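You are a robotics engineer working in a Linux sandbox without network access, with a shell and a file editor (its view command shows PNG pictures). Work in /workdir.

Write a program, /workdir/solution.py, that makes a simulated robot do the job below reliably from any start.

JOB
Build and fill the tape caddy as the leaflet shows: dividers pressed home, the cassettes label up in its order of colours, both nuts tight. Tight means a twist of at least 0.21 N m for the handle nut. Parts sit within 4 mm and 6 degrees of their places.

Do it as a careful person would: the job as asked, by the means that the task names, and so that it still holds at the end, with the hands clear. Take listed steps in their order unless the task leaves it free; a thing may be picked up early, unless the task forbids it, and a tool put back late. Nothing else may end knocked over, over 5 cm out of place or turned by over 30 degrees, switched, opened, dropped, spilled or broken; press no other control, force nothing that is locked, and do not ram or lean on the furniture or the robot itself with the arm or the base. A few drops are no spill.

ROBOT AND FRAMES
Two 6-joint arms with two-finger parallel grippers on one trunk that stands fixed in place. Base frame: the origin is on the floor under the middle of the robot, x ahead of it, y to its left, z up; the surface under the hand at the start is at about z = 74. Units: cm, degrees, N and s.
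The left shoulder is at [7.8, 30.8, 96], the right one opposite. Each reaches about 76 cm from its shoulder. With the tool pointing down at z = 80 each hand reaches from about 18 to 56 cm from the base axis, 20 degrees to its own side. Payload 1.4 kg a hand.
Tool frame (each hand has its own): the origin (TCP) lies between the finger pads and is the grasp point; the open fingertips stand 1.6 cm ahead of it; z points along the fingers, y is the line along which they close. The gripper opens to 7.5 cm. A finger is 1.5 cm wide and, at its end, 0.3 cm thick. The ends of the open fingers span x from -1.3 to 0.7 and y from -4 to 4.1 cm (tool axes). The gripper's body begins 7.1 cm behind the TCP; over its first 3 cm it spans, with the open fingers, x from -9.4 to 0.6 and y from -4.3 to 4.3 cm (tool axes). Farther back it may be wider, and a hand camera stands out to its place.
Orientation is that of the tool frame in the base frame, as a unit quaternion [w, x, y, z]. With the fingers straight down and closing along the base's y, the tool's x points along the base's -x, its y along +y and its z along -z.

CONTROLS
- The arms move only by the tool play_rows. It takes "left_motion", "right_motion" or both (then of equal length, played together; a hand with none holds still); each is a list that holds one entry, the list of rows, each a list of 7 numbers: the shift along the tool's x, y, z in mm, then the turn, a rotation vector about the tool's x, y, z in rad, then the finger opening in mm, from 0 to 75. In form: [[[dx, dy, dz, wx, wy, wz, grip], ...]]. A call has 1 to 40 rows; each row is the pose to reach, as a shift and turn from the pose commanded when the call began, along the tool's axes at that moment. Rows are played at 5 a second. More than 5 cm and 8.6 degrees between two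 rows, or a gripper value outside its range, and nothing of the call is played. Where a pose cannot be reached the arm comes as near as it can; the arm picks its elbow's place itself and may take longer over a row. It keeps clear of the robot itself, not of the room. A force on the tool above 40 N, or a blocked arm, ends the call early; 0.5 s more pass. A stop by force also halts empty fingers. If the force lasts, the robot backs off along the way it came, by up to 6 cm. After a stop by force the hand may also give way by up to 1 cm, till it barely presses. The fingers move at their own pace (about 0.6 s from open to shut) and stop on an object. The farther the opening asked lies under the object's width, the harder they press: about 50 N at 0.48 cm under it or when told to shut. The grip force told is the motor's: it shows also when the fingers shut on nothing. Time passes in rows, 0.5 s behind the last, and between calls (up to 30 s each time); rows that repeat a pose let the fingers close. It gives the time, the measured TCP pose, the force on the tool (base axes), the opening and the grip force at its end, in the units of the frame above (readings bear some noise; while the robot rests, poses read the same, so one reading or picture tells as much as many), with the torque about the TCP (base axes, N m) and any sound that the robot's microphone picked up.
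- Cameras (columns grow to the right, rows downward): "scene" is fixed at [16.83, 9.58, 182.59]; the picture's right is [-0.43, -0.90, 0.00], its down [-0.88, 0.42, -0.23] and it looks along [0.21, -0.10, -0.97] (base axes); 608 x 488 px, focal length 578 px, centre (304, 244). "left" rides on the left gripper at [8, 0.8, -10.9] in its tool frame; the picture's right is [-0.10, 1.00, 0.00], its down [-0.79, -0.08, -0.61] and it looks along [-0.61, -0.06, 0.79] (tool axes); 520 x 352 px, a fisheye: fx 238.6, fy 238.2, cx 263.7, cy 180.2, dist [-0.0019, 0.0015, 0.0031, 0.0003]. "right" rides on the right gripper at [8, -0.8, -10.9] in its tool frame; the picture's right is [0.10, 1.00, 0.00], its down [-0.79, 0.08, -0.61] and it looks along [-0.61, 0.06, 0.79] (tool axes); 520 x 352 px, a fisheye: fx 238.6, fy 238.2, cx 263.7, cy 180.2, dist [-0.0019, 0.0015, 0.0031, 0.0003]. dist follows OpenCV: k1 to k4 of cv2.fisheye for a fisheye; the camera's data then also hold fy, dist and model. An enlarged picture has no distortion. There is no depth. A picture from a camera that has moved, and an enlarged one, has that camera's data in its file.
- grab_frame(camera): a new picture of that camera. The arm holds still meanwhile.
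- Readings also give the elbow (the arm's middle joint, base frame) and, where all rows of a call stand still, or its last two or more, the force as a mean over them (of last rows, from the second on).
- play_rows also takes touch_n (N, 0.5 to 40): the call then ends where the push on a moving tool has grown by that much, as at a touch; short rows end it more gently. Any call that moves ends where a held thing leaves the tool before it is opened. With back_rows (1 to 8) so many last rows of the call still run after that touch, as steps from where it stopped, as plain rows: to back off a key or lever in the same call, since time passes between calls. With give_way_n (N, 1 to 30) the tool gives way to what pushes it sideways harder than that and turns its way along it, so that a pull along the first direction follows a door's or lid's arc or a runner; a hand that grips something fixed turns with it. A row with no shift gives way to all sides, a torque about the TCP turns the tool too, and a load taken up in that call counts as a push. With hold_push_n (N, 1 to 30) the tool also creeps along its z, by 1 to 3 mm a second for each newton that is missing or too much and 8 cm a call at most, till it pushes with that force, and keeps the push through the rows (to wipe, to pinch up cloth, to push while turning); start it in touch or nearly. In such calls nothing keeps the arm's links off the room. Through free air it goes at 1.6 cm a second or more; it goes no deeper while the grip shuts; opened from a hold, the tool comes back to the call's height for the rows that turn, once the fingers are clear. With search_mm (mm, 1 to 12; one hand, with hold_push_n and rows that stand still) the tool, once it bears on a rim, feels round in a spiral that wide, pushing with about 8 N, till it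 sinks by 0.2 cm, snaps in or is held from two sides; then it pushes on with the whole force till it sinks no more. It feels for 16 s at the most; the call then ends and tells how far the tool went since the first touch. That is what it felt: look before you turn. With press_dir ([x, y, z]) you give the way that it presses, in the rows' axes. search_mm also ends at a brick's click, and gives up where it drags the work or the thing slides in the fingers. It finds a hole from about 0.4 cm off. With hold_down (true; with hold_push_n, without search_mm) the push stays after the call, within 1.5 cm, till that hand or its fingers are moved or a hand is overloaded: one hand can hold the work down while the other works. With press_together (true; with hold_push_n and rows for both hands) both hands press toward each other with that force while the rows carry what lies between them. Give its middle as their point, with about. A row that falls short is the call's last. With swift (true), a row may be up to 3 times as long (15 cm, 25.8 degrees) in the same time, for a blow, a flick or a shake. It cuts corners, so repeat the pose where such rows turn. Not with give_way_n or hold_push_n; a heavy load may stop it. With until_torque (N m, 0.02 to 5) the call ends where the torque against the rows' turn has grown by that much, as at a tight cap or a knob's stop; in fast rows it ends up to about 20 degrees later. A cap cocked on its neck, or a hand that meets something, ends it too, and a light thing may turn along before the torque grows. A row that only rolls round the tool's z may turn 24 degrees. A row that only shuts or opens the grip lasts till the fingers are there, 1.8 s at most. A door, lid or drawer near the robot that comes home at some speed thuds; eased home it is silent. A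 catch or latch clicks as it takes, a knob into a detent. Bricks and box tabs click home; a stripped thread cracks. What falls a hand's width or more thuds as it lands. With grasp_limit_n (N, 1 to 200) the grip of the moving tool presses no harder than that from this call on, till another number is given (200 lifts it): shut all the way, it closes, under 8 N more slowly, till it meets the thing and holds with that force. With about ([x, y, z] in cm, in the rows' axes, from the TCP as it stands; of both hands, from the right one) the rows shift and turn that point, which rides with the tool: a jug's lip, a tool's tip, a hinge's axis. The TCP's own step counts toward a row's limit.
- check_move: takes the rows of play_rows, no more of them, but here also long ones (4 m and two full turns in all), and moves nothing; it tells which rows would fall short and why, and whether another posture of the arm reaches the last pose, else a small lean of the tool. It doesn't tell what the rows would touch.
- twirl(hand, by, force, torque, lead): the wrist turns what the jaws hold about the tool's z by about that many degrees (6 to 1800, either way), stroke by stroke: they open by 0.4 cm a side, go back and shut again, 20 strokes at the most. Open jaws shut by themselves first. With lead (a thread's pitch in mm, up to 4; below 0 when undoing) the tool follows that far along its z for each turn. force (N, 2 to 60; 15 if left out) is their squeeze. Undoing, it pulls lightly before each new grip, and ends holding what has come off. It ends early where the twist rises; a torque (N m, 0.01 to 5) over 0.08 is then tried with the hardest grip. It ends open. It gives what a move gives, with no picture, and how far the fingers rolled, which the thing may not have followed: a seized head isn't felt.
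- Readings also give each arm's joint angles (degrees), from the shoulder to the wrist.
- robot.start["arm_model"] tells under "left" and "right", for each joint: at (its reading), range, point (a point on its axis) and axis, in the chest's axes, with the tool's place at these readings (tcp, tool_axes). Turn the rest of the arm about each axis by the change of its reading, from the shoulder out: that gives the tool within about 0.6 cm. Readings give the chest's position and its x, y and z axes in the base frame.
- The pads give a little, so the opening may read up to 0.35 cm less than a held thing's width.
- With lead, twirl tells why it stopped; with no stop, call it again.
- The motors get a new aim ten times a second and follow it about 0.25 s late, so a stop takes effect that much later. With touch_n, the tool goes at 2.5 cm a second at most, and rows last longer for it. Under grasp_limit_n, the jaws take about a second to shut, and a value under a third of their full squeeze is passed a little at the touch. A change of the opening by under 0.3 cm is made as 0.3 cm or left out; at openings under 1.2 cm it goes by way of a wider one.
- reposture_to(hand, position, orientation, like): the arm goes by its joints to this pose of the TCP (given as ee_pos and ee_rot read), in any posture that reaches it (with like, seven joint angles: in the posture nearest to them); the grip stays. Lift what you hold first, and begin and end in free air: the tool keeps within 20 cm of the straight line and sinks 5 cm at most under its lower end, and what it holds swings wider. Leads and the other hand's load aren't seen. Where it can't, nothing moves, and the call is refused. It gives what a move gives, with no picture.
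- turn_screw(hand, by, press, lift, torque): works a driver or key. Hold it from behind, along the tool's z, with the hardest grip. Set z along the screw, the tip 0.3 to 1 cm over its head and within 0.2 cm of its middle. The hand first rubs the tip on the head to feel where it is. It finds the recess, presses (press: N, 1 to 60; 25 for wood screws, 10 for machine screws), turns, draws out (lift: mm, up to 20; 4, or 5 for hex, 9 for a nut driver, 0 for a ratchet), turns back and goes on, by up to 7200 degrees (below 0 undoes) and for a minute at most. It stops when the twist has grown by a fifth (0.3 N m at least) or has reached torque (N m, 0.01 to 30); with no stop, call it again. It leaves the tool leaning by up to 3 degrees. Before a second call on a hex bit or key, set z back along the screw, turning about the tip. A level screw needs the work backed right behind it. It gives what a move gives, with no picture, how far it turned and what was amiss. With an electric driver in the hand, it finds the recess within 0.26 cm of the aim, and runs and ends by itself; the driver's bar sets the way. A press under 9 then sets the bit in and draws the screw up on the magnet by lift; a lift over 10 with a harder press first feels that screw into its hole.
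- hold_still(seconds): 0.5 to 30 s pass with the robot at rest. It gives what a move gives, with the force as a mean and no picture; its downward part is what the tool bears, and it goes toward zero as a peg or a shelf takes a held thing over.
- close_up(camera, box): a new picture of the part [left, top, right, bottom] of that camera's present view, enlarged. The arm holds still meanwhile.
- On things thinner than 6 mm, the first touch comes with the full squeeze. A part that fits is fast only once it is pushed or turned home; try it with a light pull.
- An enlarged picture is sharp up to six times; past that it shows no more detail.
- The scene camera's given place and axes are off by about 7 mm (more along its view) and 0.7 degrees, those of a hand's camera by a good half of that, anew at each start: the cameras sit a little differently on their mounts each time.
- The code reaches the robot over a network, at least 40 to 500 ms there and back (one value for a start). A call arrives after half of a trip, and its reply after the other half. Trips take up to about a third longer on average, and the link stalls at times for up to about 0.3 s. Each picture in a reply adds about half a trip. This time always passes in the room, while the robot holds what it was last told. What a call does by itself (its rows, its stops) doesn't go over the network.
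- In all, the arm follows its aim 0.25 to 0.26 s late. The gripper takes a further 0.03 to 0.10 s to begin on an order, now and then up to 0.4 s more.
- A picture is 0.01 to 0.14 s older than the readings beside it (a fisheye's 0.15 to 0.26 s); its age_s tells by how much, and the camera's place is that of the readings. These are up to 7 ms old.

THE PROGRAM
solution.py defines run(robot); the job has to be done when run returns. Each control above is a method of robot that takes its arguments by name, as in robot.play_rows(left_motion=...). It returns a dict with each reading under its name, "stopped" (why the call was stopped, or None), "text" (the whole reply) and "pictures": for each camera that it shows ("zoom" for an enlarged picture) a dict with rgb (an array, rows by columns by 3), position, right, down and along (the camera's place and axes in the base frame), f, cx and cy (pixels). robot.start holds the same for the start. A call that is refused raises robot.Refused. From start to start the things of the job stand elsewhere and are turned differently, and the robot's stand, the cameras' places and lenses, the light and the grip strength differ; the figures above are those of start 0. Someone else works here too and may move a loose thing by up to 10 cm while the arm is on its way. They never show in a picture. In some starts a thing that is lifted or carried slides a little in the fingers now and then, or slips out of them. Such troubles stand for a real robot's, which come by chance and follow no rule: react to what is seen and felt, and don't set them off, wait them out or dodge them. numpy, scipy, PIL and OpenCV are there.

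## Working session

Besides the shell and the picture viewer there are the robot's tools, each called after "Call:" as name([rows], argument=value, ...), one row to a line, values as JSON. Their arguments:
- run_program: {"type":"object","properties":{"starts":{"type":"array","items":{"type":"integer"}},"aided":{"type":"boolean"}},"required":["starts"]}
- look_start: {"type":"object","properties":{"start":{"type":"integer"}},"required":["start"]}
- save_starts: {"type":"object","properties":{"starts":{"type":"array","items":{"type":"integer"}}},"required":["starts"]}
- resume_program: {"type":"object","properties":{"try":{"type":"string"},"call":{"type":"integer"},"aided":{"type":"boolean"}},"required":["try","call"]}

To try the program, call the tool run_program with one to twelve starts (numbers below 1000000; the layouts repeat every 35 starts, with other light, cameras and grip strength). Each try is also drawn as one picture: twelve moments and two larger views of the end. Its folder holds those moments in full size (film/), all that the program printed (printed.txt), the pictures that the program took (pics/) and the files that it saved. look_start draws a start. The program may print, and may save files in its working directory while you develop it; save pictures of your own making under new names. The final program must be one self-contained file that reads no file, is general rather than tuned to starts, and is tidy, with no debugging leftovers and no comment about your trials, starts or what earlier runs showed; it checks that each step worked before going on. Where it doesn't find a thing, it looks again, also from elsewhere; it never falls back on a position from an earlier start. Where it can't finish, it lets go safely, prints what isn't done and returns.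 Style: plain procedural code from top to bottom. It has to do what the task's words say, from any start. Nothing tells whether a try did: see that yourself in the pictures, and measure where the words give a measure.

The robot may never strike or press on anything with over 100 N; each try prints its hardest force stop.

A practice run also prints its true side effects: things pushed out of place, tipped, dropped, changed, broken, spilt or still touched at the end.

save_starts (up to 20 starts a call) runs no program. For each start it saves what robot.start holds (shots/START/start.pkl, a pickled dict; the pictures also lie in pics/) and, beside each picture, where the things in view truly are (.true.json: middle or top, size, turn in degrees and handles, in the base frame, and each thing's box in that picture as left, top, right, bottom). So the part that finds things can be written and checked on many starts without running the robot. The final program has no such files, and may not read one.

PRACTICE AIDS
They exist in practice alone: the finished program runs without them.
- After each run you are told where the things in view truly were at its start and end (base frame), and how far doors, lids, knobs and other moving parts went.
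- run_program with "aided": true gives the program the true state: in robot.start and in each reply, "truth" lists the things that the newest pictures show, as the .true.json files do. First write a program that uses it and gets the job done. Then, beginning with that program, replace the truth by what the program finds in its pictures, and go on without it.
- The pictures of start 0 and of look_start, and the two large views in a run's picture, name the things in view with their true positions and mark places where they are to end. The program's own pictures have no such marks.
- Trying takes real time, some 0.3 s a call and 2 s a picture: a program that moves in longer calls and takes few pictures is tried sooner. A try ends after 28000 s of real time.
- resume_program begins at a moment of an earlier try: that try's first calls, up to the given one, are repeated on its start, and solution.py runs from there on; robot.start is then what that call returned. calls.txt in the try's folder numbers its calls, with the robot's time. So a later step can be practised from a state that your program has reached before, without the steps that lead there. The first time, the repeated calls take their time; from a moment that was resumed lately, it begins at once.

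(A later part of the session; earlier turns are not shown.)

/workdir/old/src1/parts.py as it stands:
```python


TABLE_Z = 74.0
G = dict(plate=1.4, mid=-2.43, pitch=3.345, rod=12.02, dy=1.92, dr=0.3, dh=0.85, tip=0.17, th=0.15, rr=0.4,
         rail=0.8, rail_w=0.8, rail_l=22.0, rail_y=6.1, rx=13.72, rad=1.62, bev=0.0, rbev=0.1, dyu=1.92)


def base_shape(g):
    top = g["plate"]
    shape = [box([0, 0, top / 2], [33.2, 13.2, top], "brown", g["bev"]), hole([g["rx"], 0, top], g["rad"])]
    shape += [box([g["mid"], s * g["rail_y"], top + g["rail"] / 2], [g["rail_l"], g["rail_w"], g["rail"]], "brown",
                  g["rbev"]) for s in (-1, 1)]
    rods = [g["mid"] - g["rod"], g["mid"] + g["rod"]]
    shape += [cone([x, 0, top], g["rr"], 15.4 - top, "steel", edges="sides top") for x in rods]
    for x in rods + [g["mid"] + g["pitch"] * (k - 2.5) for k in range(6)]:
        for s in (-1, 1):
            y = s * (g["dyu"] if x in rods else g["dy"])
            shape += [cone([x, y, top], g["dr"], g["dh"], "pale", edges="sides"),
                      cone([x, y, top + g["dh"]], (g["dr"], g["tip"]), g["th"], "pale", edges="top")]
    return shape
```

```bash
cd /workdir && cat src/look.py src/parts.py
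```

```text
# ---------------------------------------------------------------- looking

def log(*words):
    pass


def keep(*words):
    pass


def dump(*words):
    pass


def checkpoint(*words):
    pass


def adopt(pic, camera):
    """Tie a new picture to the filter; a hand camera's place tells that arm's joint readings."""
    if camera in HANDS:
        note_joints(camera, inverse(camera, camera_pose(pic) @ inv(ARM[camera]["mount"]))[0])
    return dict(pic, camera=camera)


def surroundings(pic, without=()):
    """All known solids near a picture's field of view, in the camera's frame."""
    view = inv(where(pic["camera"] + " camera"))
    pic["up"] = view[:3, 2]
    solids = [pair for hand in HANDS for pair in arm_solids(hand, hand != pic["camera"])]
    for name, thing in THING.items():
        if name not in without:
            solids += spread_out(thing["shape"], where(name))
    h, w = pic["rgb"].shape[:2]
    corners = rays(pic, np.array([[0, 0], [w, 0], [0, h], [w, h]], float))
    axis = unit(corners.mean(0))
    opening = np.arccos((corners @ axis).min())
    near = []
    for T, s in solids:
        T = view @ T
        dist = np.linalg.norm(T[:3, 3])
        if dist < s["reach"] or np.arccos(T[:3, 3] @ axis / dist) < opening + np.arcsin(s["reach"] / dist) + 0.1:
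            near.append((T, s))
    return near


def picture_noise(name, T):
    """What one picture cannot tell about a thing's pose: mostly its distance, and more so for a small thing."""
    size = 2 * THING[name]["shape"][0]["reach"]
    sight = inv(T)[:3, 3]
    cov = variances(0.008, 0.03 + 1.2 / size)
    cov[:3, :3] += np.outer(sight, sight) * (0.015 / size) ** 2
    return cov


def riders(name):
    return [n for n in THING if PARENT[n] == name]


def fit_thing(pic, name, extra=None):
    """Match a thing in a picture near where the filter expects it, without yet believing the result.
    With extra uncertainty, what rides on the thing is matched along with it."""
    T0, H, cov = relative(pic["camera"] + " camera", name)
    cov, family = cov + picture_noise(name, T0), [] if extra is None else riders(name)
    before, others = cov if extra is None else cov + extra, surroundings(pic, [name] + family)
    shape = THING[name]["shape"] + [dict(s, T=T) for n in family for T, s in spread_out(THING[n]["shape"], VALUE[n])]
    T, after, share, count = match(pic, T0, before, lambda T, step: edge_samples(pic, T, shape, others, step))
    change = offset(T0, T)
    return dict(H=H, before=before, after=after, change=change, share=share, count=count, extra=extra,
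                surprise=change @ np.linalg.solve(cov, change))


def believe(fit):
    update_filter(fit["H"], fit["before"], fit["change"], fit["after"])


def corners_of(name):
    thing = THING[name]
    signs = np.array(np.meshgrid([-1, 1], [-1, 1], [-1, 1])).reshape(3, -1).T
    return apply(where(name), np.vstack([apply(T, signs * half) for T, half in thing["blocks"]]))


def snapshot(camera, points=None, border=8):
    """A new picture: the camera's whole view, or an enlarged one of the part that holds the points."""
    robot = LINK["robot"]
    if points is not None:
        lens = ARM[camera]["lens"] if camera in HANDS else ROOM["lens"]
        h, w = lens["rgb"].shape[:2]
        P = apply(inv(where(camera + " camera")), points)
        uv = project(lens, P[P[:, 2] > 1])
        if len(uv):
            low, high = np.clip(uv.min(0) - border, 0, [w, h]), np.clip(uv.max(0) + border, 0, [w, h])
            middle, half = (low + high) / 2, np.maximum((high - low) / 2, w / 13)
            frame_box = np.clip(np.r_[middle - half, middle + half], 0, [w, h, w, h]).astype(int)
            if (high - low).min() > 4 and half.max() < (150 if camera in HANDS else 280):
                return adopt(robot.close_up(camera=camera, box=frame_box.tolist())["pictures"]["zoom"], camera)
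    return adopt(robot.grab_frame(camera=camera)["pictures"][camera], camera)


FINGER_OUTER = [(0.6, y, z) for y, z in ((4.18, 0.6), (4.29, 0), (4.43, -0.8), (4.69, -1.6), (5.11, -2.6), (5.94, -4.6))]
FINGER_INNER = [(x, 3.75, z) for x, z in ((-4.33, -3.8), (-3.72, -3), (-3.07, -2), (-2.44, -1), (-1.85, 0))]
FINGER_TIP = [(0.6, 3.86, 1.54), (0.6, 3.88, 1.54)]


def calibrate_mount(hand, pics):
    """Find where the camera sits from the open fingers' outline in the mean of several pictures."""
    pic = {key: pics[0][key] for key in ("f", "fy", "cx", "cy", "dist")}
    pic["rgb"] = np.mean([p["rgb"] for p in pics], 0)
    X, tangent, edge = [], [], []
    for s in (-1, 1):
        for chain in (FINGER_OUTER, FINGER_INNER, FINGER_TIP):
            for a, b in zip(np.array(chain) * [1, s, 1], np.array(chain[1:]) * [1, s, 1]):
                X += [a + (b - a) * k for k in (0.17, 0.5, 0.83)]
                tangent += [s * unit(b - a)] * 3
                edge += [len(edge)] * 3

    def sample(T, step):
        P = apply(T, X)
        along = unit(project(pic, apply(T, np.array(X) + 0.01 * np.array(tangent))) - project(pic, P))
        return dict(X=np.array(X), across=along[:, ::-1] * [1, -1], change=np.full((len(X), 3), 3 ** -0.5),
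                    known=np.ones(len(X), bool), edge=np.array(edge), dist=np.linalg.norm(P, axis=1))

    T0, H, cov = relative(hand + " camera", hand)
    cov = cov + variances(0.04, 0.6)
    T, after, share, _ = match(pic, T0, cov, sample)
    log("mount", hand, share, T[:3, 3], T0[:3, 3])
    if share > 0.6:
        update_filter(H, cov, offset(T0, T), after)
    return share > 0.6


def share_seen(hand, C, points, hidden=()):
    """The share of the points that the hand's camera would see from the pose C."""
    mount, held = VALUE[hand + " camera"], ARM[hand]["held"]
    own = spread_out(hand_shape(round(ARM[hand]["grip"] / 10 if held is None else ARM[hand]["gap"], 1)), inv(mount))
    own += spread_out(THING[held]["shape"][:1], inv(mount) @ VALUE[held]) if held else []
    solids = arm_solids(other(hand)) + [pair for name, thing in THING.items() if name not in (*hidden, held)
                                        for pair in spread_out(thing["shape"][:1], where(name))]
    P = apply(inv(C), points)
    seen = in_view(ARM[hand]["lens"], project(ARM[hand]["lens"], P), 12) & (cast(0 * UP, unit(P), own)[1] < 0)
    return np.mean(seen & (cast(C[:3, 3], unit(points - C[:3, 3]), solids)[0] > np.linalg.norm(P, axis=1) - 0.4))


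def find_view(hand, points, distances, liking=None, hidden=(), slopes=(28, 85)):
    """A posture from which the hand's camera sees the points well, or None. liking(sight) adds a cost."""
    rng, n = RANDOM, 5000
    target = (points.min(0) + points.max(0)) / 2
    az, slope = rng.uniform(0, 2 * np.pi, n), rng.uniform(*slopes, n) * DEG
    sight = -np.column_stack([np.cos(slope) * np.cos(az), np.cos(slope) * np.sin(az), np.sin(slope)])
    right = unit(np.cross(sight, rng.standard_normal((n, 3))))
    aim = Rotation.from_rotvec(np.column_stack([rng.uniform(-24, -8, n), rng.uniform(-10, 10, n), np.zeros(n)]) * DEG)
    C = pose(np.stack([right, np.cross(sight, right), sight], -1) @ aim.as_matrix(),
             target - sight * rng.uniform(*distances, (n, 1)))
    q, room = solve(hand, C @ inv(VALUE[hand + " camera"]))
    cost = travel(ARM[hand]["joints"], q) / 60 + (liking(sight) if liking else 0) + 0.1 * np.maximum(12 - room, 0)
    order = np.flatnonzero(room > 4)
    order = order[np.argsort(cost[order])][:400]
    order = order[posture_gap(hand, q[order], obstacles()) > 2.5] if len(order) else order
    best = (np.inf, None)
    for k in order[:50]:
        if cost[k] > best[0]:
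            break
        seen = share_seen(hand, C[k], points, hidden)
        if cost[k] + 6 * (1 - seen) < best[0] and seen > 0.3:
            best = (cost[k] + 6 * (1 - seen), q[k])
    return best[1]


def read_holes(pic, name):
    """Find which face of a divider or an upright has the dowel holes, and make that its bottom.
    A clearer view overrules an earlier one."""
    T = relative(pic["camera"] + " camera", name)[0]
    solids, top = surroundings(pic, [name]), SIZE[THING[name]["kind"]][2] / 2
    for side in (-1, 1):
        spots = np.array([[(dx, y + dy, side * top) for dx in (-0.1, 0, 0.1) for dy in (-0.1, 0, 0.1)]
                          for y in (-DOWEL, DOWEL, -1.0, 1.0, -2.55, 2.55)])
        P = apply(T, spots)
        dist, uv = np.linalg.norm(P, axis=-1), project(pic, P)
        facing = -side * unit(P[0, 4]) @ T[:3, 2]
        seen = in_view(pic, uv[:, 4], 4) & (cast(0 * UP, unit(P[:, 4]), solids)[0] > dist[:, 4] - 0.3)
        if facing < 0.5 or facing * pic["f"] / dist.mean() < 10:
            continue
        light = pick_pixels(smooth(pic, 0.8), uv).sum(-1).mean(-1)
        ratios = [2 * light[k] / (light[k + 2] + light[k + 4]) for k in (0, 1) if seen[k::2].all()]
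        clarity = facing * len(ratios) * (1.5 if ratios and max(ratios) < 0.75 else 1)
        log("holes", name, side, facing, np.array(ratios), THING[name].get("oriented"))
        if clarity > THING[name].get("oriented", 0.7) and (max(ratios) < 0.75 or min(ratios) > 0.92):
            if (max(ratios) < 0.75) == (side > 0):
                turn_block(name, pose(rot([np.pi, 0, 0]), 0 * UP))
            THING[name]["oriented"] = min(clarity, 1.4)


def slack(name, cm, degrees):
    """The covariance, in its own axes, with which a thing may have slid in the fingers or on the table."""
    if PARENT[name] not in HANDS:
        return level_cov(where(name), cm, degrees)
    A = adjoint(inv(VALUE[name]))
    return A @ variances([cm, 0.02 * cm, cm], [0.1 * degrees, degrees, 0.1 * degrees]) @ A.T


def vanished(pic, name):
    """Whether the bare table shows where a thing should be."""
    P = apply(relative(pic["camera"] + " camera", name)[0], skin(THING[name]["kind"])[0])
    P = P + 0.25 * (P.mean(0) - P)
    uv, depth = project(pic, P), cast(0 * UP, unit(P), surroundings(pic, [name]))[0]
    seen = (P[:, 2] > 2) & in_view(pic, uv, 4) & (depth > np.linalg.norm(P, axis=1))
    return seen.mean() > 0.4 and np.mean(likeness(pick_pixels(tones(pic), uv[seen]), "table") > 0.5) > 0.4


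def track(pic, name):
    """Update a thing from a picture, searching wider if it isn't quite where it was expected.
    Gives True if it was found, False if it is not there and None if the picture can't tell."""
    fit, good = fit_thing(pic, name), 0.68 if name in ("base", "rack") else 0.78
    if fit["count"] < 12:
        return False if vanished(pic, name) else None
    for cm, degrees in ((0.4, 4), (1.3, 12)):
        strained = fit["surprise"] > 30 and fit["extra"] is None
        if (fit["share"] < good or strained) and PARENT[name] != "base":
            wider = fit_thing(pic, name, slack(name, cm, degrees))
            gain = (wider["share"] - 0.3) * wider["count"] - (fit["share"] - 0.3) * fit["count"]
            if wider["share"] > 0.6 and wider["count"] > 15 and gain > (-1 if strained else 5 + 0.1 * fit["count"]):
                fit = wider
    log("track", pic["camera"], name, "share", fit["share"], fit["count"], "surprise", fit["surprise"],
        fit["change"] * [1, 1, 1, 57, 57, 57], "" if fit["extra"] is None else "WIDE")
    if fit["share"] < 0.5:
        return False if fit["count"] > 25 and fit["share"] < 0.4 or vanished(pic, name) else None
    if fit["extra"] is not None:
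        loosen(name, fit["extra"])
    believe(fit)
    return True


def look(camera, names, points=None, border=10, neighbours=False, holes=False):
    """Take a picture of the things and update them, and if asked all others in it. Gives track's verdicts."""
    pic = snapshot(camera, np.vstack([corners_of(name) for name in names]) if points is None else points, border)
    dump(pic, names)
    verdicts = {name: track(pic, name) for name in names}
    view = inv(where(camera + " camera"))
    for name in [n for n in THING if neighbours and n not in names and n != "leaflet"]:
        P = apply(view, where(name)[:3, 3])
        if P[2] > 3 and np.linalg.norm(P) < 42 and in_view(pic, project(pic, P), 5):
            verdicts[name] = track(pic, name)
    for name in verdicts:
        if holes and verdicts[name] and THING[name]["kind"] in ("divider", "upright") and PARENT[name] != "base":
            read_holes(pic, name)
    keep(pic, list(verdicts))
    return verdicts


# ---------------------------------------------------------------- the parts and the robot as solids

PLATE, MIDDLE, PITCH, ROD, ROD_TOP, DOWEL, DOWEL_TOP, RECESS = 2.0, -2.4, 3.35, 12.025, 15.4, 1.9, 3.1, 13.7
COLOURS = ("green", "red", "blue", "yellow", "purple", "orange", "black")
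SIZE = dict(divider=(1.4, 6.0, 3.8), upright=(2.0, 5.6, 10.5), cassette=(1.7, 10.9, 6.9), handle=(27.0, 2.6, 1.6),
            nut=(2.9, 2.9, 2.0), bottle=(3.0, 3.0, 7.4), rack=(23.7, 12.4, 2.4), leaflet=(0.2, 41.7, 29.8))
RACK_SLOTS = [np.array([3.3 * (k - 3), 0, 2.85]) for k in range(7)]
PANEL = np.array([-0.11, -10.0, -10.3])


def base_shape():
    shape = [box([0, 0, PLATE / 2], [33.2, 13.2, PLATE], "brown", 0.02), hole([RECESS, 0, PLATE], 1.62)]
    shape += [box([MIDDLE, s * 6.1, PLATE + 0.45], [22.0, 1.0, 0.9], "brown", 0.2) for s in (-1, 1)]
    rods = [MIDDLE - ROD, MIDDLE + ROD]
    shape += [cone([x, 0, PLATE], 0.38, ROD_TOP - PLATE - 0.1, "steel", edges="sides") for x in rods]
    shape += [cone([x, 0, ROD_TOP - 0.1], (0.38, 0.3), 0.1, "steel", edges="top") for x in rods]
    for x in rods + [MIDDLE + PITCH * (k - 2.5) for k in range(6)]:
        for y in (-DOWEL, DOWEL):
            shape += [cone([x, y, PLATE], 0.3, 0.9, "pale", edges="sides"),
                      cone([x, y, PLATE + 0.9], (0.3, 0.18), 0.2, "pale", edges="top")]
    return shape


def part_shape(kind, colour=None):
    """A part's solids about its middle; the base has its origin on the table."""
    if kind == "base":
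        return base_shape()
    if kind == "divider":
        return [box([0, 0, 0], SIZE[kind], "pale", 0.08)]
    if kind == "upright":
        return [box([0, 0, 0], SIZE[kind], "brown", 0.05), hole([0, 0, 5.25], 0.47), hole([0, 0, -5.25], 0.47)]
    if kind == "handle":
        return [box([0, 0, 0], SIZE[kind], "pale", 0.08)] + [
            hole([x, 0, z], 0.49) for x in (-ROD, ROD) for z in (-0.8, 0.8)]
    if kind == "cassette":
        return [box([0, 0, 0], SIZE[kind], colour, 0.1), box([0, 0, 3.45], [1.14, 6.25, 0.02], "white"),
                box([0, 0, 0.3], [1.72, 9.0, 4.4], "sticker", edges=False)]
    if kind == "nut":
        return [cone([0, 0, -0.5], 1.48, 1.0, "brass"), cone([0, 0, -1.0], 0.9, 0.5, "brass", edges="sides foot"),
                hole([0, 0, 0.5], 0.43)]
    if kind == "bottle":
        return [cone([0, 0, -3.7], 1.51, 5.25, "white", edges="sides foot"),
                cone([0, 0, 1.55], (1.51, 0.9), 0.75, "white", edges=""), cone([0, 0, 2.33], 0.88, 1.37, "cap")]
    if kind == "leaflet":
        return [box([0, 0, 0], SIZE[kind], "white"), box(PANEL, [0.02, 17.2, 6.85], "brown")]
    return [box([0, 0, 0], SIZE[kind], "tray", 0.05)] + [
        dict(s, T=shift(slot) @ s["T"]) for slot in RACK_SLOTS for s in part_shape("cassette", "mixed")]


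def part_blocks(kind):
    """The boxes (pose, half sizes) that stand for a part when paths are checked."""
    if kind == "leaflet":
        return [(shift([1.5, 0, 0]), np.array([2.2, 21.8, 15.8]))]
    if kind != "base":
        return [(np.eye(4), np.array(SIZE[kind]) / 2)]
    boxes = [([0, 0, 1.0], [16.6, 6.6, 1.0])]
    for s in (-1, 1):
        boxes += [([MIDDLE, s * 6.1, 2.45], [11.0, 0.5, 0.45]), ([MIDDLE, s * DOWEL, 2.55], [ROD + 0.3, 0.3, 0.55]),
                  ([MIDDLE + s * ROD, 0, ROD_TOP / 2], [0.45, 0.45, ROD_TOP / 2])]
    return [(shift(centre), np.array(half)) for centre, half in boxes]


@lru_cache(None)
def part_balls(kind):
    """Points on a part's edges and faces, as balls with no radius."""
    half = np.array(SIZE[kind]) / 2
    grid = np.stack(np.meshgrid(*[np.linspace(-h, h, int(h / 0.55) + 2) for h in half]), -1).reshape(-1, 3)
    grid = grid[np.sum(np.isclose(np.abs(grid), half), 1) >= 2]
    if kind in ("nut", "bottle"):
        grid[:, :2] = unit(grid[:, :2]) * half[0]
    return np.column_stack([grid, np.zeros(len(grid))])


def add_thing(name, kind, T, cov, colour=None, parent=None):
    THING[name] = dict(kind=kind, colour=colour, shape=part_shape(kind, colour), blocks=part_blocks(kind))
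    set_block(name, T, cov, parent)


FINGER = [(1.6, -0.6, 0.3), (0.9, -1.2, 0.45), (0.2, -1.85, 0.55), (-0.5, -2.4, 0.65), (-1.2, -3.0, 0.78),
          (-2.4, -4.1, 1.3), (-3.6, -5.5, 1.85), (-4.4, -7.2, 2.2), (-4.9, -9.4, 2.5), (-6.7, -9.4, 2.5)]


@lru_cache(64)
def hand_shape(gap, grow=0.15):
    solids = []
    for s in (-1, 1):
        for part in (FINGER[:5], FINGER[4:7], FINGER[6:]):
            solids.append(hull([(x, s * (gap / 2 + t), z) for z, back, thick in part
                                for x in (back, 0.65) for t in (0, thick)], grow))
    solids.append(hull([(x, y, z) for x in (-9.5, 1.0) for y in (-6.3, 6.3) for z in (-6.0, -8.6)], grow))
    solids.append(hull([(x, y, z) for x in (-7.5, -1.3) for y in (-3.2, 3.2) for z in (-8.6, -20)], grow))
    return solids


@lru_cache(64)
def hand_balls(hand, gap):
    """The gripper as balls (x, y, z, radius) in the tool frame, with more margin far from the fingertips."""
    balls = []
    for z, back, thick in FINGER:
        for x in np.linspace(back, 0.6, int((0.6 - back) / 1.2) + 2):
            balls += [(x, s * (gap / 2 + t), z, np.clip(-0.05 * (z + 1), 0, 0.25)) for s in (-1, 1) for t in (0, thick)]
    balls += [(x, y, -7.7, 1.35) for x in np.linspace(-8.5, -0.3, 6) for y in np.linspace(-3.4, 3.4, 5)]
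    balls += [(-4.4, 0, z, 3.4) for z in (-10.3, -12.3, -14.3)] + [(-8.2, 0, -9.6, 2.0)]
    side = 0.85 if hand == "left" else -0.85
    balls += [(x, side, -12.1, 1.0) for x in np.linspace(-1, 7, 7)] + [(8.6, side, -11.8, 1.75)]
    return np.array(balls)


def arm_balls(hand, q):
    """The wrist, forearm and upper arm as balls, for joint readings of any leading shape."""
    a = ARM[hand]
    q = q + VALUE[hand + " zero"]
    az, pitch = q[..., 0] * a["side"], q[..., 1] + q[..., 2] + q[..., 3]

    def ray(angle):
        return np.stack([np.sin(angle) * np.cos(az), np.sin(angle) * np.sin(az), np.cos(angle)], -1)

    shoulder = [a["foot"][0], a["foot"][1], a["height"]] + a["out"] * ray(az * 0 + np.pi / 2)
    elbow = shoulder + a["upper"] * ray(q[..., 1])
    fourth = elbow + a["fore"] * ray(q[..., 1] + q[..., 2] - a["bend"])
    wrist = fourth + a["drop"] * ray(pitch)
    points = [wrist, wrist + 5.0 * ray(pitch - np.pi / 2), fourth]
    points += [fourth + (elbow - fourth) * k for k in (0.25, 0.5, 0.75, 1.0)]
    points += [elbow + (shoulder - elbow) * k for k in (0.33, 0.66, 1.0)]
    radii = np.array([3.8, 3.8, 4.6, 3.8, 3.8, 4.2, 5.5, 4.0, 4.0, 5.0])
    points = apply(foot_error(hand), np.stack(points, -2))
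    return np.concatenate([points, np.broadcast_to(radii[:, None], points.shape[:-1] + (1,))], -1)


@lru_cache(16)
def lump(radius):
    return hull(radius * unit(np.array(np.meshgrid(*[[-1, 0, 1]] * 3)).reshape(3, -1).T), 0.0)


def arm_solids(hand, with_camera=True):
    T = where(hand)
    solids = spread_out(hand_shape(round(ARM[hand]["gap"], 1)), T)
    if with_camera:
        solids += [(T @ shift([x, 0, -12]), lump(r)) for x, r in ((1.5, 1.6), (4.5, 1.6), (8.5, 2.6))]
    return solids + [(shift(b[:3]), lump(round(b[3] + 1.2, 1))) for b in arm_balls(hand, ARM[hand]["joints"])]
```

```bash
cd /workdir && cat src/find.py src/state.py
```

```text
# ---------------------------------------------------------------- finding things

# Colours against the table's own: log(red / green), log(blue / green) and log(green), each with its spread.
TONE = dict(table=((0, 0, -0.15), (0.09, 0.075, 0.75)), pale=((0.45, -0.28, 0.18), (0.09, 0.13, 0.36)),
            brown=((0.53, -0.16, -0.5), (0.14, 0.13, 0.42)), shade=((0.47, -0.28, -0.75), (0.2, 0.2, 0.85)),
            brass=((0.55, -1.05, -0.1), (0.25, 0.55, 0.8)), white=((0.28, 0.0, 0.3), (0.09, 0.1, 0.55)),
            cap=((-0.1, 0.5, -0.5), (0.25, 0.22, 0.8)), green=((-0.27, -0.5, 0.0), (0.22, 0.22, 0.7)),
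            red=((1.25, -0.1, -0.7), (0.4, 0.2, 0.8)), blue=((-0.1, 0.5, -0.25), (0.22, 0.2, 0.7)),
            yellow=((0.37, -1.0, 0.35), (0.12, 0.5, 0.6)), purple=((0.58, 0.58, -0.5), (0.22, 0.25, 0.7)),
            orange=((0.77, -0.68, 0.0), (0.18, 0.3, 0.6)), black=((0.28, 0.0, -0.8), (0.13, 0.13, 0.5)))
LOOKS = dict(base=("brown", "shade"), divider=("pale", "shade"), handle=("pale", "shade"), upright=("brown", "shade"),
             nut=("brass", "brass"), bottle=("cap", "white"), leaflet=("white", "white"))


def pixel_grid(pic, step):
    h, w = pic["rgb"].shape[:2]
    return np.stack(np.meshgrid(np.arange(0.0, w, step), np.arange(0.0, h, step)), -1)


def on_plane(pic, uv, z):
    """Where the rays of pixels meet the level plane at height z; far away for those that never do."""
    C = where(pic["camera"] + " camera")
    d = rays(pic, uv) @ C[:3, :3].T
    return C[:3, 3] + d * ((z - C[2, 3]) / np.minimum(d[..., 2], -1e-3))[..., None]


def tones(pic):
    """The picture's colours against the table's, which takes out the camera's brightness and colour cast."""
    if "tones" not in pic:
        rgb, P = smooth(pic, 0.8)[::4, ::4], on_plane(pic, pixel_grid(pic, 4), TABLE)
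        r, g, b = np.moveaxis(rgb, -1, 0)
        table = (np.abs(P[..., 0] - 52) < 30) & (np.abs(P[..., 1]) < 55) & (g > 1.15 * r) & (b > r) & (g > 50)
        if table.mean() > 0.12 or pic["camera"] + " tint" not in ROOM:
            ROOM[pic["camera"] + " tint"] = np.median(rgb[table], 0) if table.any() else np.array(PAINT["table"])
        L = np.log((smooth(pic, 0.8) + 6) / (ROOM[pic["camera"] + " tint"] + 6)).astype(np.float32)
        pic["tones"] = np.stack([L[..., 0] - L[..., 1], L[..., 2] - L[..., 1], L[..., 1]], -1)
    return pic["tones"]


def likeness(tone, paint):
    """From 1 for the paint's own colour down to 0."""
    centre, spread = np.array(TONE[paint], np.float32)
    return 1 / (1 + np.sum(((tone - centre) / spread) ** 2, -1) ** 3 / 3)


def map_table(pic):
    """Widen the known outline of the table by what this picture shows of it."""
    bare = (likeness(tones(pic), "table") > 0.6) & (tones(pic)[..., 2] > -0.5)
    bare = cv2.morphologyEx(bare.astype(np.uint8), cv2.MORPH_OPEN, np.ones((7, 7)))[::3, ::3] > 0
    P = on_plane(pic, pixel_grid(pic, 3)[bare], TABLE)[:, :2]
    P = np.vstack([P[(np.abs(P[:, 0] - 62) < 48) & (np.abs(P[:, 1]) < 80)], ROOM.get("outline", np.zeros((0, 2)))])
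    if len(P) > 20:
        outer = ConvexHull(P)
        ROOM["outline"], ROOM["sides"] = P[outer.vertices], outer.equations


def table_margin(P):
    """How far inside the table's outline points lie."""
    return -(P[..., :2] @ ROOM["sides"][:, :2].T + ROOM["sides"][:, 2]).max(-1)


def evidence(pic, kind, colour):
    """Two maps, for a thing's top and its sides: up to 1 where a pixel not yet explained has their colour,
    down to -1 on the bare table."""
    tone, grid, solids = tones(pic), pixel_grid(pic, 4), surroundings(pic)
    index = cast(0 * UP, rays(pic, grid).reshape(-1, 3), solids)[1].reshape(grid.shape[:2])
    wood = np.array([s["paint"] == "brown" and s["reach"] > 15 for _, s in solids] + [False])[index]
    off = ~in_view(pic, grid, -2) | (kind != "leaflet") & (table_margin(on_plane(pic, grid, TABLE + 1)) < -2)

    def enlarge(mask):
        return cv2.resize(mask.astype(np.uint8), tone.shape[1::-1], interpolation=cv2.INTER_NEAREST) > 0

    known = cv2.dilate(((index >= 0) | off).astype(np.uint8), np.ones((2, 2)))
    bare = likeness(tone, "table")
    if kind in LOOKS:
        top, side = (likeness(tone, paint) for paint in LOOKS[kind])
    else:
        top = np.max([likeness(tone, paint) for paint in (COLOURS[:6] if kind == "rack" else [colour])], 0)
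        top = side = np.maximum(top, 0.45 * (1 - bare) * (1 - likeness(tone, "pale")) * (1 - likeness(tone, "brown")))
    maps = [np.where(enlarge(known), 0, 1.2 * like - 0.2 - 0.8 * bare) for like in (top, np.maximum(side, 0.8 * top))]
    if kind not in ("upright", "base", "leaflet", "rack"):
        maps[0] = np.where(enlarge(cv2.erode(wood.astype(np.uint8), np.ones((3, 3)))), 1.3 * top - 0.3, maps[0])
    return np.pad(np.stack(maps, -1), ((1, 1), (1, 1), (0, 0))).astype(np.float32)


@lru_cache(None)
def skin(kind):
    """Points on a thing's surface, each with its normal times the area it stands for."""
    solids = dict(bottle=part_shape("bottle")[::2], rack=part_shape("rack")[:1] + [
        box(RACK_SLOTS[3], [21.5, 10.9, 6.9], "mixed")]).get(kind, part_shape(kind, "mixed")[:1])
    points, normals = [], []
    for s in solids:
        half = s["half"]
        cell = np.sqrt(half @ np.roll(half, 1) * 8 / 150)
        for i in range(3):
            counts = np.where(np.arange(3) == i, 1, np.clip(np.round(2 * half / cell), 2, 26)).astype(int)
            P = np.stack(np.meshgrid(*[(np.arange(n) + 0.5) / n * 2 - 1 for n in counts]), -1).reshape(-1, 3)
            for sign in (-1, 1):
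                P[:, i] = sign
                Q, N = P.copy(), np.tile(sign * np.eye(3)[i] * 4 * half.prod() / half[i] / len(P), (len(P), 1))
                if s["kind"] == "cone":
                    Q[:, :2] = unit(P[:, :2]) * np.abs(P[:, :2]).max(1, keepdims=True)
                    N = 0.8 * (N if i == 2 else Q * [1, 1, 0] * np.linalg.norm(N[0]))
                points.append(apply(s["T"], Q * half))
                normals.append(N)
    return np.vstack(points), np.vstack(normals)


def stances(kind):
    """The ways a thing may be found resting on the table, one for each that looks different."""
    if kind == "base":
        return [shift(TABLE * UP)]
    if kind == "leaflet":
        return [pose(rot([0, 30 * DEG, 0]), (TABLE + 13.15) * UP)]
    turns = dict(divider=[(0, 90, 0), (0, 0, 0), (90, 0, 0)], upright=[(0, 0, 0), (0, 90, 0), (90, 0, 0)],
                 cassette=[(0, 90, 0), (0, 0, 0), (90, 0, 0)], handle=[(0, 0, 0), (90, 0, 0)],
                 bottle=[(0, 0, 0), (90, 0, 0)]).get(kind, [(0, 0, 0)])
    turns = [rot(np.radians(turn)) for turn in turns]
    return [pose(R, UP * (TABLE + np.abs(R[2]) @ SIZE[kind] / 2)) for R in turns]


def explained(pic, maps, kind, stance, spots):
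    """For poses (x, y, yaw): the area of the picture that a thing would explain there, and all that it covers."""
    points, normals = skin(kind)
    upper = normals @ stance[2, :3] > -1e-6
    points, normals = points[upper], normals[upper]
    top = points[:, 2] > 2.3 if kind == "bottle" else unit(normals) @ stance[2, :3] > 0.45
    T = inv(where(pic["camera"] + " camera")) @ shift(spots * [1, 1, 0]) @ spin(spots[:, 2]) @ stance
    turn = np.swapaxes(T[:, :3, :3], 1, 2)
    P = points @ turn + T[:, None, :3, 3]
    area = np.maximum(-np.sum(unit(P) * (normals @ turn), -1), 0)
    values = pick_pixels(maps, project(pic, P) + 1)
    return np.sum(area * np.where(top, values[..., 0], values[..., 1]), 1), area.sum(1)


def guesses(pic, kind, colour=None, near=None, reach=np.inf, count=3):
    """The poses at which a thing of this kind best explains what is unexplained in a picture, best first."""
    maps, rng, found = evidence(pic, kind, colour), np.random.default_rng(0), []
    seeds = np.argwhere(cv2.blur(maps[1:-1, 1:-1, 0], (3, 3)) > 0.55)[:, ::-1].astype(float)
    size = np.abs(skin(kind)[0]).max()
    for stance in stances(kind):
        top = apply(stance, skin(kind)[0])[:, 2].max() if kind != "leaflet" else stance[2, 3]
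        P = on_plane(pic, seeds, top)
        P = P[(table_margin(P) > 0) & (np.linalg.norm(P[:, :2] - (0 if near is None else near[:2]), axis=1) < reach)]
        if len(P) < 4:
            continue
        P = P[np.unique(np.round(P[:, :2] / min(size / 4, 2.0)), axis=0, return_index=True)[1]]
        spots = np.column_stack([P[rng.integers(len(P), size=min(60 * len(P), 2400)), :2], np.zeros(min(60 * len(P), 2400))])
        spots[:, 2] = rng.uniform(-1, 1, len(spots)) * (0.8 if kind == "leaflet" else np.pi)
        score = explained(pic, maps, kind, stance, spots)[0]
        for _ in range(count + 1):
            if score.max() <= 0:
                break
            best = spots[np.argmax(score)]
            score[np.linalg.norm(spots[:, :2] - best[:2], axis=1) < 0.8 * size] = 0
            for width in (1, 0.7, 0.5, 0.35, 0.25, 0.15, 0.1):
                tries = best + width * rng.standard_normal((70, 3)) * [0.25 * size ** 0.8, 0.25 * size ** 0.8, 0.5 / size ** 0.4]
                tries[0] = best
                gain, area = explained(pic, maps, kind, stance, tries)
                best = tries[np.argsort(-gain)[:3]].mean(0) if width < 0.3 else tries[np.argmax(gain)]
            if gain.max() > 0.3 * area[np.argmax(gain)] and table_margin(best) > 1:
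                found.append((gain.max(), gain.max() / area[np.argmax(gain)], shift(best * [1, 1, 0]) @ spin(best[2]) @ stance))
    found.sort(key=lambda guess: -guess[0])
    log("guesses", kind, [(round(float(g), 1), round(float(q), 2), T[:3, 3].round(1).tolist()) for g, q, T in found[:4]])
    return [T for _, _, T in found]


def suppose(pic, name, kind, T, colour=None):
    """Enter a thing at a pose that was guessed from a picture."""
    add_thing(name, kind, T, level_cov(T, 8.0, 25, 1.0 if kind == "leaflet" else 0.03), colour)
    camera, size = pic["camera"] + " camera", THING[name]["shape"][0]["reach"]
    sight = unit(relative(name, camera)[0][:3, 3])
    noise = variances(0.15 + 0.05 * size, 2 + 12 / size)
    noise[:3, :3] += 9.0 * np.outer(sight, sight)
    tie(name, camera, noise)


def find_in(pic, name, kind, colour=None, near=None, reach=np.inf):
    """Look for a thing in a picture and check each guess in an enlarged one. Tells whether it was found."""
    tried = []
    THING.pop(name, None)
    for T in guesses(pic, kind, colour, near, reach):
        if len(tried) == 3 or any(np.linalg.norm(T[:2, 3] - p) < 2.5 for p in tried):
            continue
        tried.append(T[:2, 3])
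        suppose(pic, name, kind, T, colour)
        corners, size = corners_of(name), THING.pop(name)["shape"][0]["reach"]
        close = snapshot(pic["camera"], corners, 10)
        options = [G for G in guesses(close, kind, colour, T[:3, 3], size + 2, 0)][:2]
        options += [G @ spin(np.pi) for G in options if kind == "base"]
        marks = []
        for G in options:
            suppose(close, name, kind, G, colour)
            fit = fit_thing(close, name)
            marks.append(fit["share"] * min(fit["count"] / 25, 1) - 0.1 * (len(marks) > 0 and kind != "base"))
        log("marks", name, np.array(marks))
        if marks and max(marks) > (0.45 if kind in ("base", "rack", "leaflet") else 0.6):
            suppose(close, name, kind, options[np.argmax(marks)], colour)
            believe(fit_thing(close, name))
            if kind in ("divider", "upright"):
                read_holes(close, name)
            return True
        THING.pop(name, None)
    return False


# ---------------------------------------------------------------- the filter: calibration and poses

VALUE, BLOCK, PARENT, THING = {}, {}, {}, {}
FILTER = {"cov": np.zeros((0, 0))}


def variances(cm, degrees):
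    return np.diag(np.r_[np.broadcast_to(cm, 3), np.broadcast_to(degrees, 3) * DEG] ** 2)


def set_block(name, value, cov, parent=None):
    """Start or restart six states of the filter: a pose in its parent's frame, or one number for each joint."""
    if name not in BLOCK:
        BLOCK[name] = slice(len(FILTER["cov"]), len(FILTER["cov"]) + 6)
        FILTER["cov"] = np.pad(FILTER["cov"], (0, 6))
    own, P = BLOCK[name], FILTER["cov"]
    P[own, :] = P[:, own] = 0
    P[own, own] = cov
    VALUE[name], PARENT[name] = value, parent


def loosen(name, cov):
    FILTER["cov"][BLOCK[name], BLOCK[name]] += cov


def level_cov(T, cm, degrees, lean=0.03):
    """The uncertainty, in its own axes, of a thing that rests on a level surface."""
    A = adjoint(pose(T[:3, :3].T, 0 * UP))
    return A @ variances([cm, cm, 0.1 * lean], [lean, lean, degrees]) @ A.T


PLAY = np.array([0.08, 0.06, 0.06, 0.15, 0.12, 0.2]) * DEG


def start_filter(start):
    load_arms(start)
    set_block("scene camera", camera_pose(start["pictures"]["scene"]), variances([0.6, 0.6, 1.0], 0.6))
    for hand in HANDS:
        a, tool = ARM[hand], read_pose(start, hand)
        a.update(mount=inv(tool) @ camera_pose(start["pictures"][hand]), lens=start["pictures"][hand], command=tool,
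                 joints=inverse(hand, tool)[0], gap=start[hand + "_finger_gap"], grip=75.0, held=None,
                 claims=[], force=np.zeros(3), unrest=[2.0])
        set_block(hand + " foot", shift(a["foot"]), variances(0.7, [0.6, 0.9, 0.2]))
        set_block(hand + " zero", np.zeros(6), variances(np.array([0.8, 0.8, 0.8]) * DEG, 2.2))
        set_block(hand + " sag", np.array([0, 0.04, 0.02, 0.55, 0.7, 0.5]) * DEG,
                  variances(np.array([0.01, 0.05, 0.08]) * DEG, [0.3, 0.3, 0.5]))
        set_block(hand + " play", np.zeros(6), np.diag(PLAY ** 2))
        set_block(hand + " camera", a["mount"], variances(0.3, 0.35), hand)


def note_joints(hand, q):
    """Take in new joint readings. What was known of a joint's play fades as the joint moves."""
    keep = np.exp(-np.abs(q - ARM[hand]["joints"]) / (3 * DEG))
    own, P = BLOCK[hand + " play"], FILTER["cov"]
    P[own, :] *= keep[:, None]
    P[:, own] *= keep
    P[own, own] += np.diag(PLAY ** 2 * (1 - keep ** 2))
    VALUE[hand + " play"] = VALUE[hand + " play"] * keep
    ARM[hand]["joints"] = q


def foot_error(hand):
    return VALUE[hand + " foot"] @ shift(-ARM[hand]["foot"])


def joint_error(hand, q):
    return VALUE[hand + " zero"] + VALUE[hand + " sag"] * gravity_torques(hand, q) + VALUE[hand + " play"]


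def frame(name):
    """The true pose of a hand, a camera or a thing, and how it moves with the filter's states."""
    if name is None:
        return np.eye(4), np.zeros((6, len(FILTER["cov"])))
    if name not in HANDS:
        T, J = frame(PARENT[name])
        T = T @ VALUE[name]
        J[:, BLOCK[name]] += adjoint(T)
        return T, J
    q, J = ARM[name]["joints"], frame(None)[1]
    T, points, axes = forward(name, q + joint_error(name, q))
    screws = adjoint(foot_error(name)) @ np.vstack([np.cross(points, axes).T, axes.T])
    J[:, BLOCK[name + " zero"]] = J[:, BLOCK[name + " play"]] = screws
    J[:, BLOCK[name + " sag"]] = screws * gravity_torques(name, q)
    J[:, BLOCK[name + " foot"]] = adjoint(VALUE[name + " foot"])
    return foot_error(name) @ T, J


def where(name):
    if name in HANDS:
        return frame(name)[0]
    return VALUE[name] if PARENT[name] is None else where(PARENT[name]) @ VALUE[name]


def relative(a, b):
    """The pose of b as seen from a, its rates with the filter's states and its covariance in b's axes."""
    (Ta, Ja), (Tb, Jb) = frame(a), frame(b)
    H = adjoint(inv(Tb)) @ (Jb - Ja)
    return inv(Ta) @ Tb, H, H @ FILTER["cov"] @ H.T


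def update_filter(H, before, change, after):
    """A measurement has changed a relative pose by change, and its covariance from before to after."""
    gain = np.linalg.solve(before, H @ FILTER["cov"]).T
    P = FILTER["cov"] - gain @ (before - after) @ gain.T
    FILTER["cov"] = (P + P.T) / 2
    step = gain @ change
    for name, own in BLOCK.items():
        VALUE[name] = moved(VALUE[name], step[own]) if VALUE[name].ndim == 2 else VALUE[name] + step[own]


def solve(hand, T):
    """Rough joint readings that bring the true tool to the poses T, and the room left to the limits."""
    return inverse(hand, inv(foot_error(hand)) @ T, VALUE[hand + " zero"])


def solve_exactly(hand, T):
    q = inverse(hand, inv(foot_error(hand)) @ T)[0]
    return q - joint_error(hand, q - joint_error(hand, q))


def turn_block(name, F):
    """Give a thing other axes, turned by F, without changing what is known of it."""
    A, own, P = adjoint(inv(F)), BLOCK[name], FILTER["cov"]
    VALUE[name] = VALUE[name] @ F
    P[own, :] = A @ P[own, :]
    P[:, own] = P[:, own] @ A.T


def tie(name, to, noise):
    """Make a new thing's error follow that of the frame it was found from, but for the noise."""
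    _, H, cov = relative(to, name)
    P, gain = FILTER["cov"], np.zeros(H.T.shape)
    gain[BLOCK[name]] = np.linalg.solve(cov + noise, H @ P).T[BLOCK[name]]
    A = np.eye(len(P)) - gain @ H
    FILTER["cov"] = A @ P @ A.T + gain @ noise @ gain.T


def attach(name, parent):
    """From now on a thing rides with this hand or thing (None: it stays where it is)."""
    T, H, cov = relative(parent, name)
    own, P = BLOCK[name], FILTER["cov"]
    cross = H @ P
    P[own, :], P[:, own] = cross, cross.T
    P[own, own] = cov
    VALUE[name], PARENT[name] = T, parent


def observe(a, b, T, noise):
    """Tell the filter that b lies at T as seen from a, with this covariance in b's axes."""
    T0, H, cov = relative(a, b)
    gain = cov @ np.linalg.inv(cov + noise)
    update_filter(H, cov, gain @ offset(T0, T), cov - gain @ cov)
```

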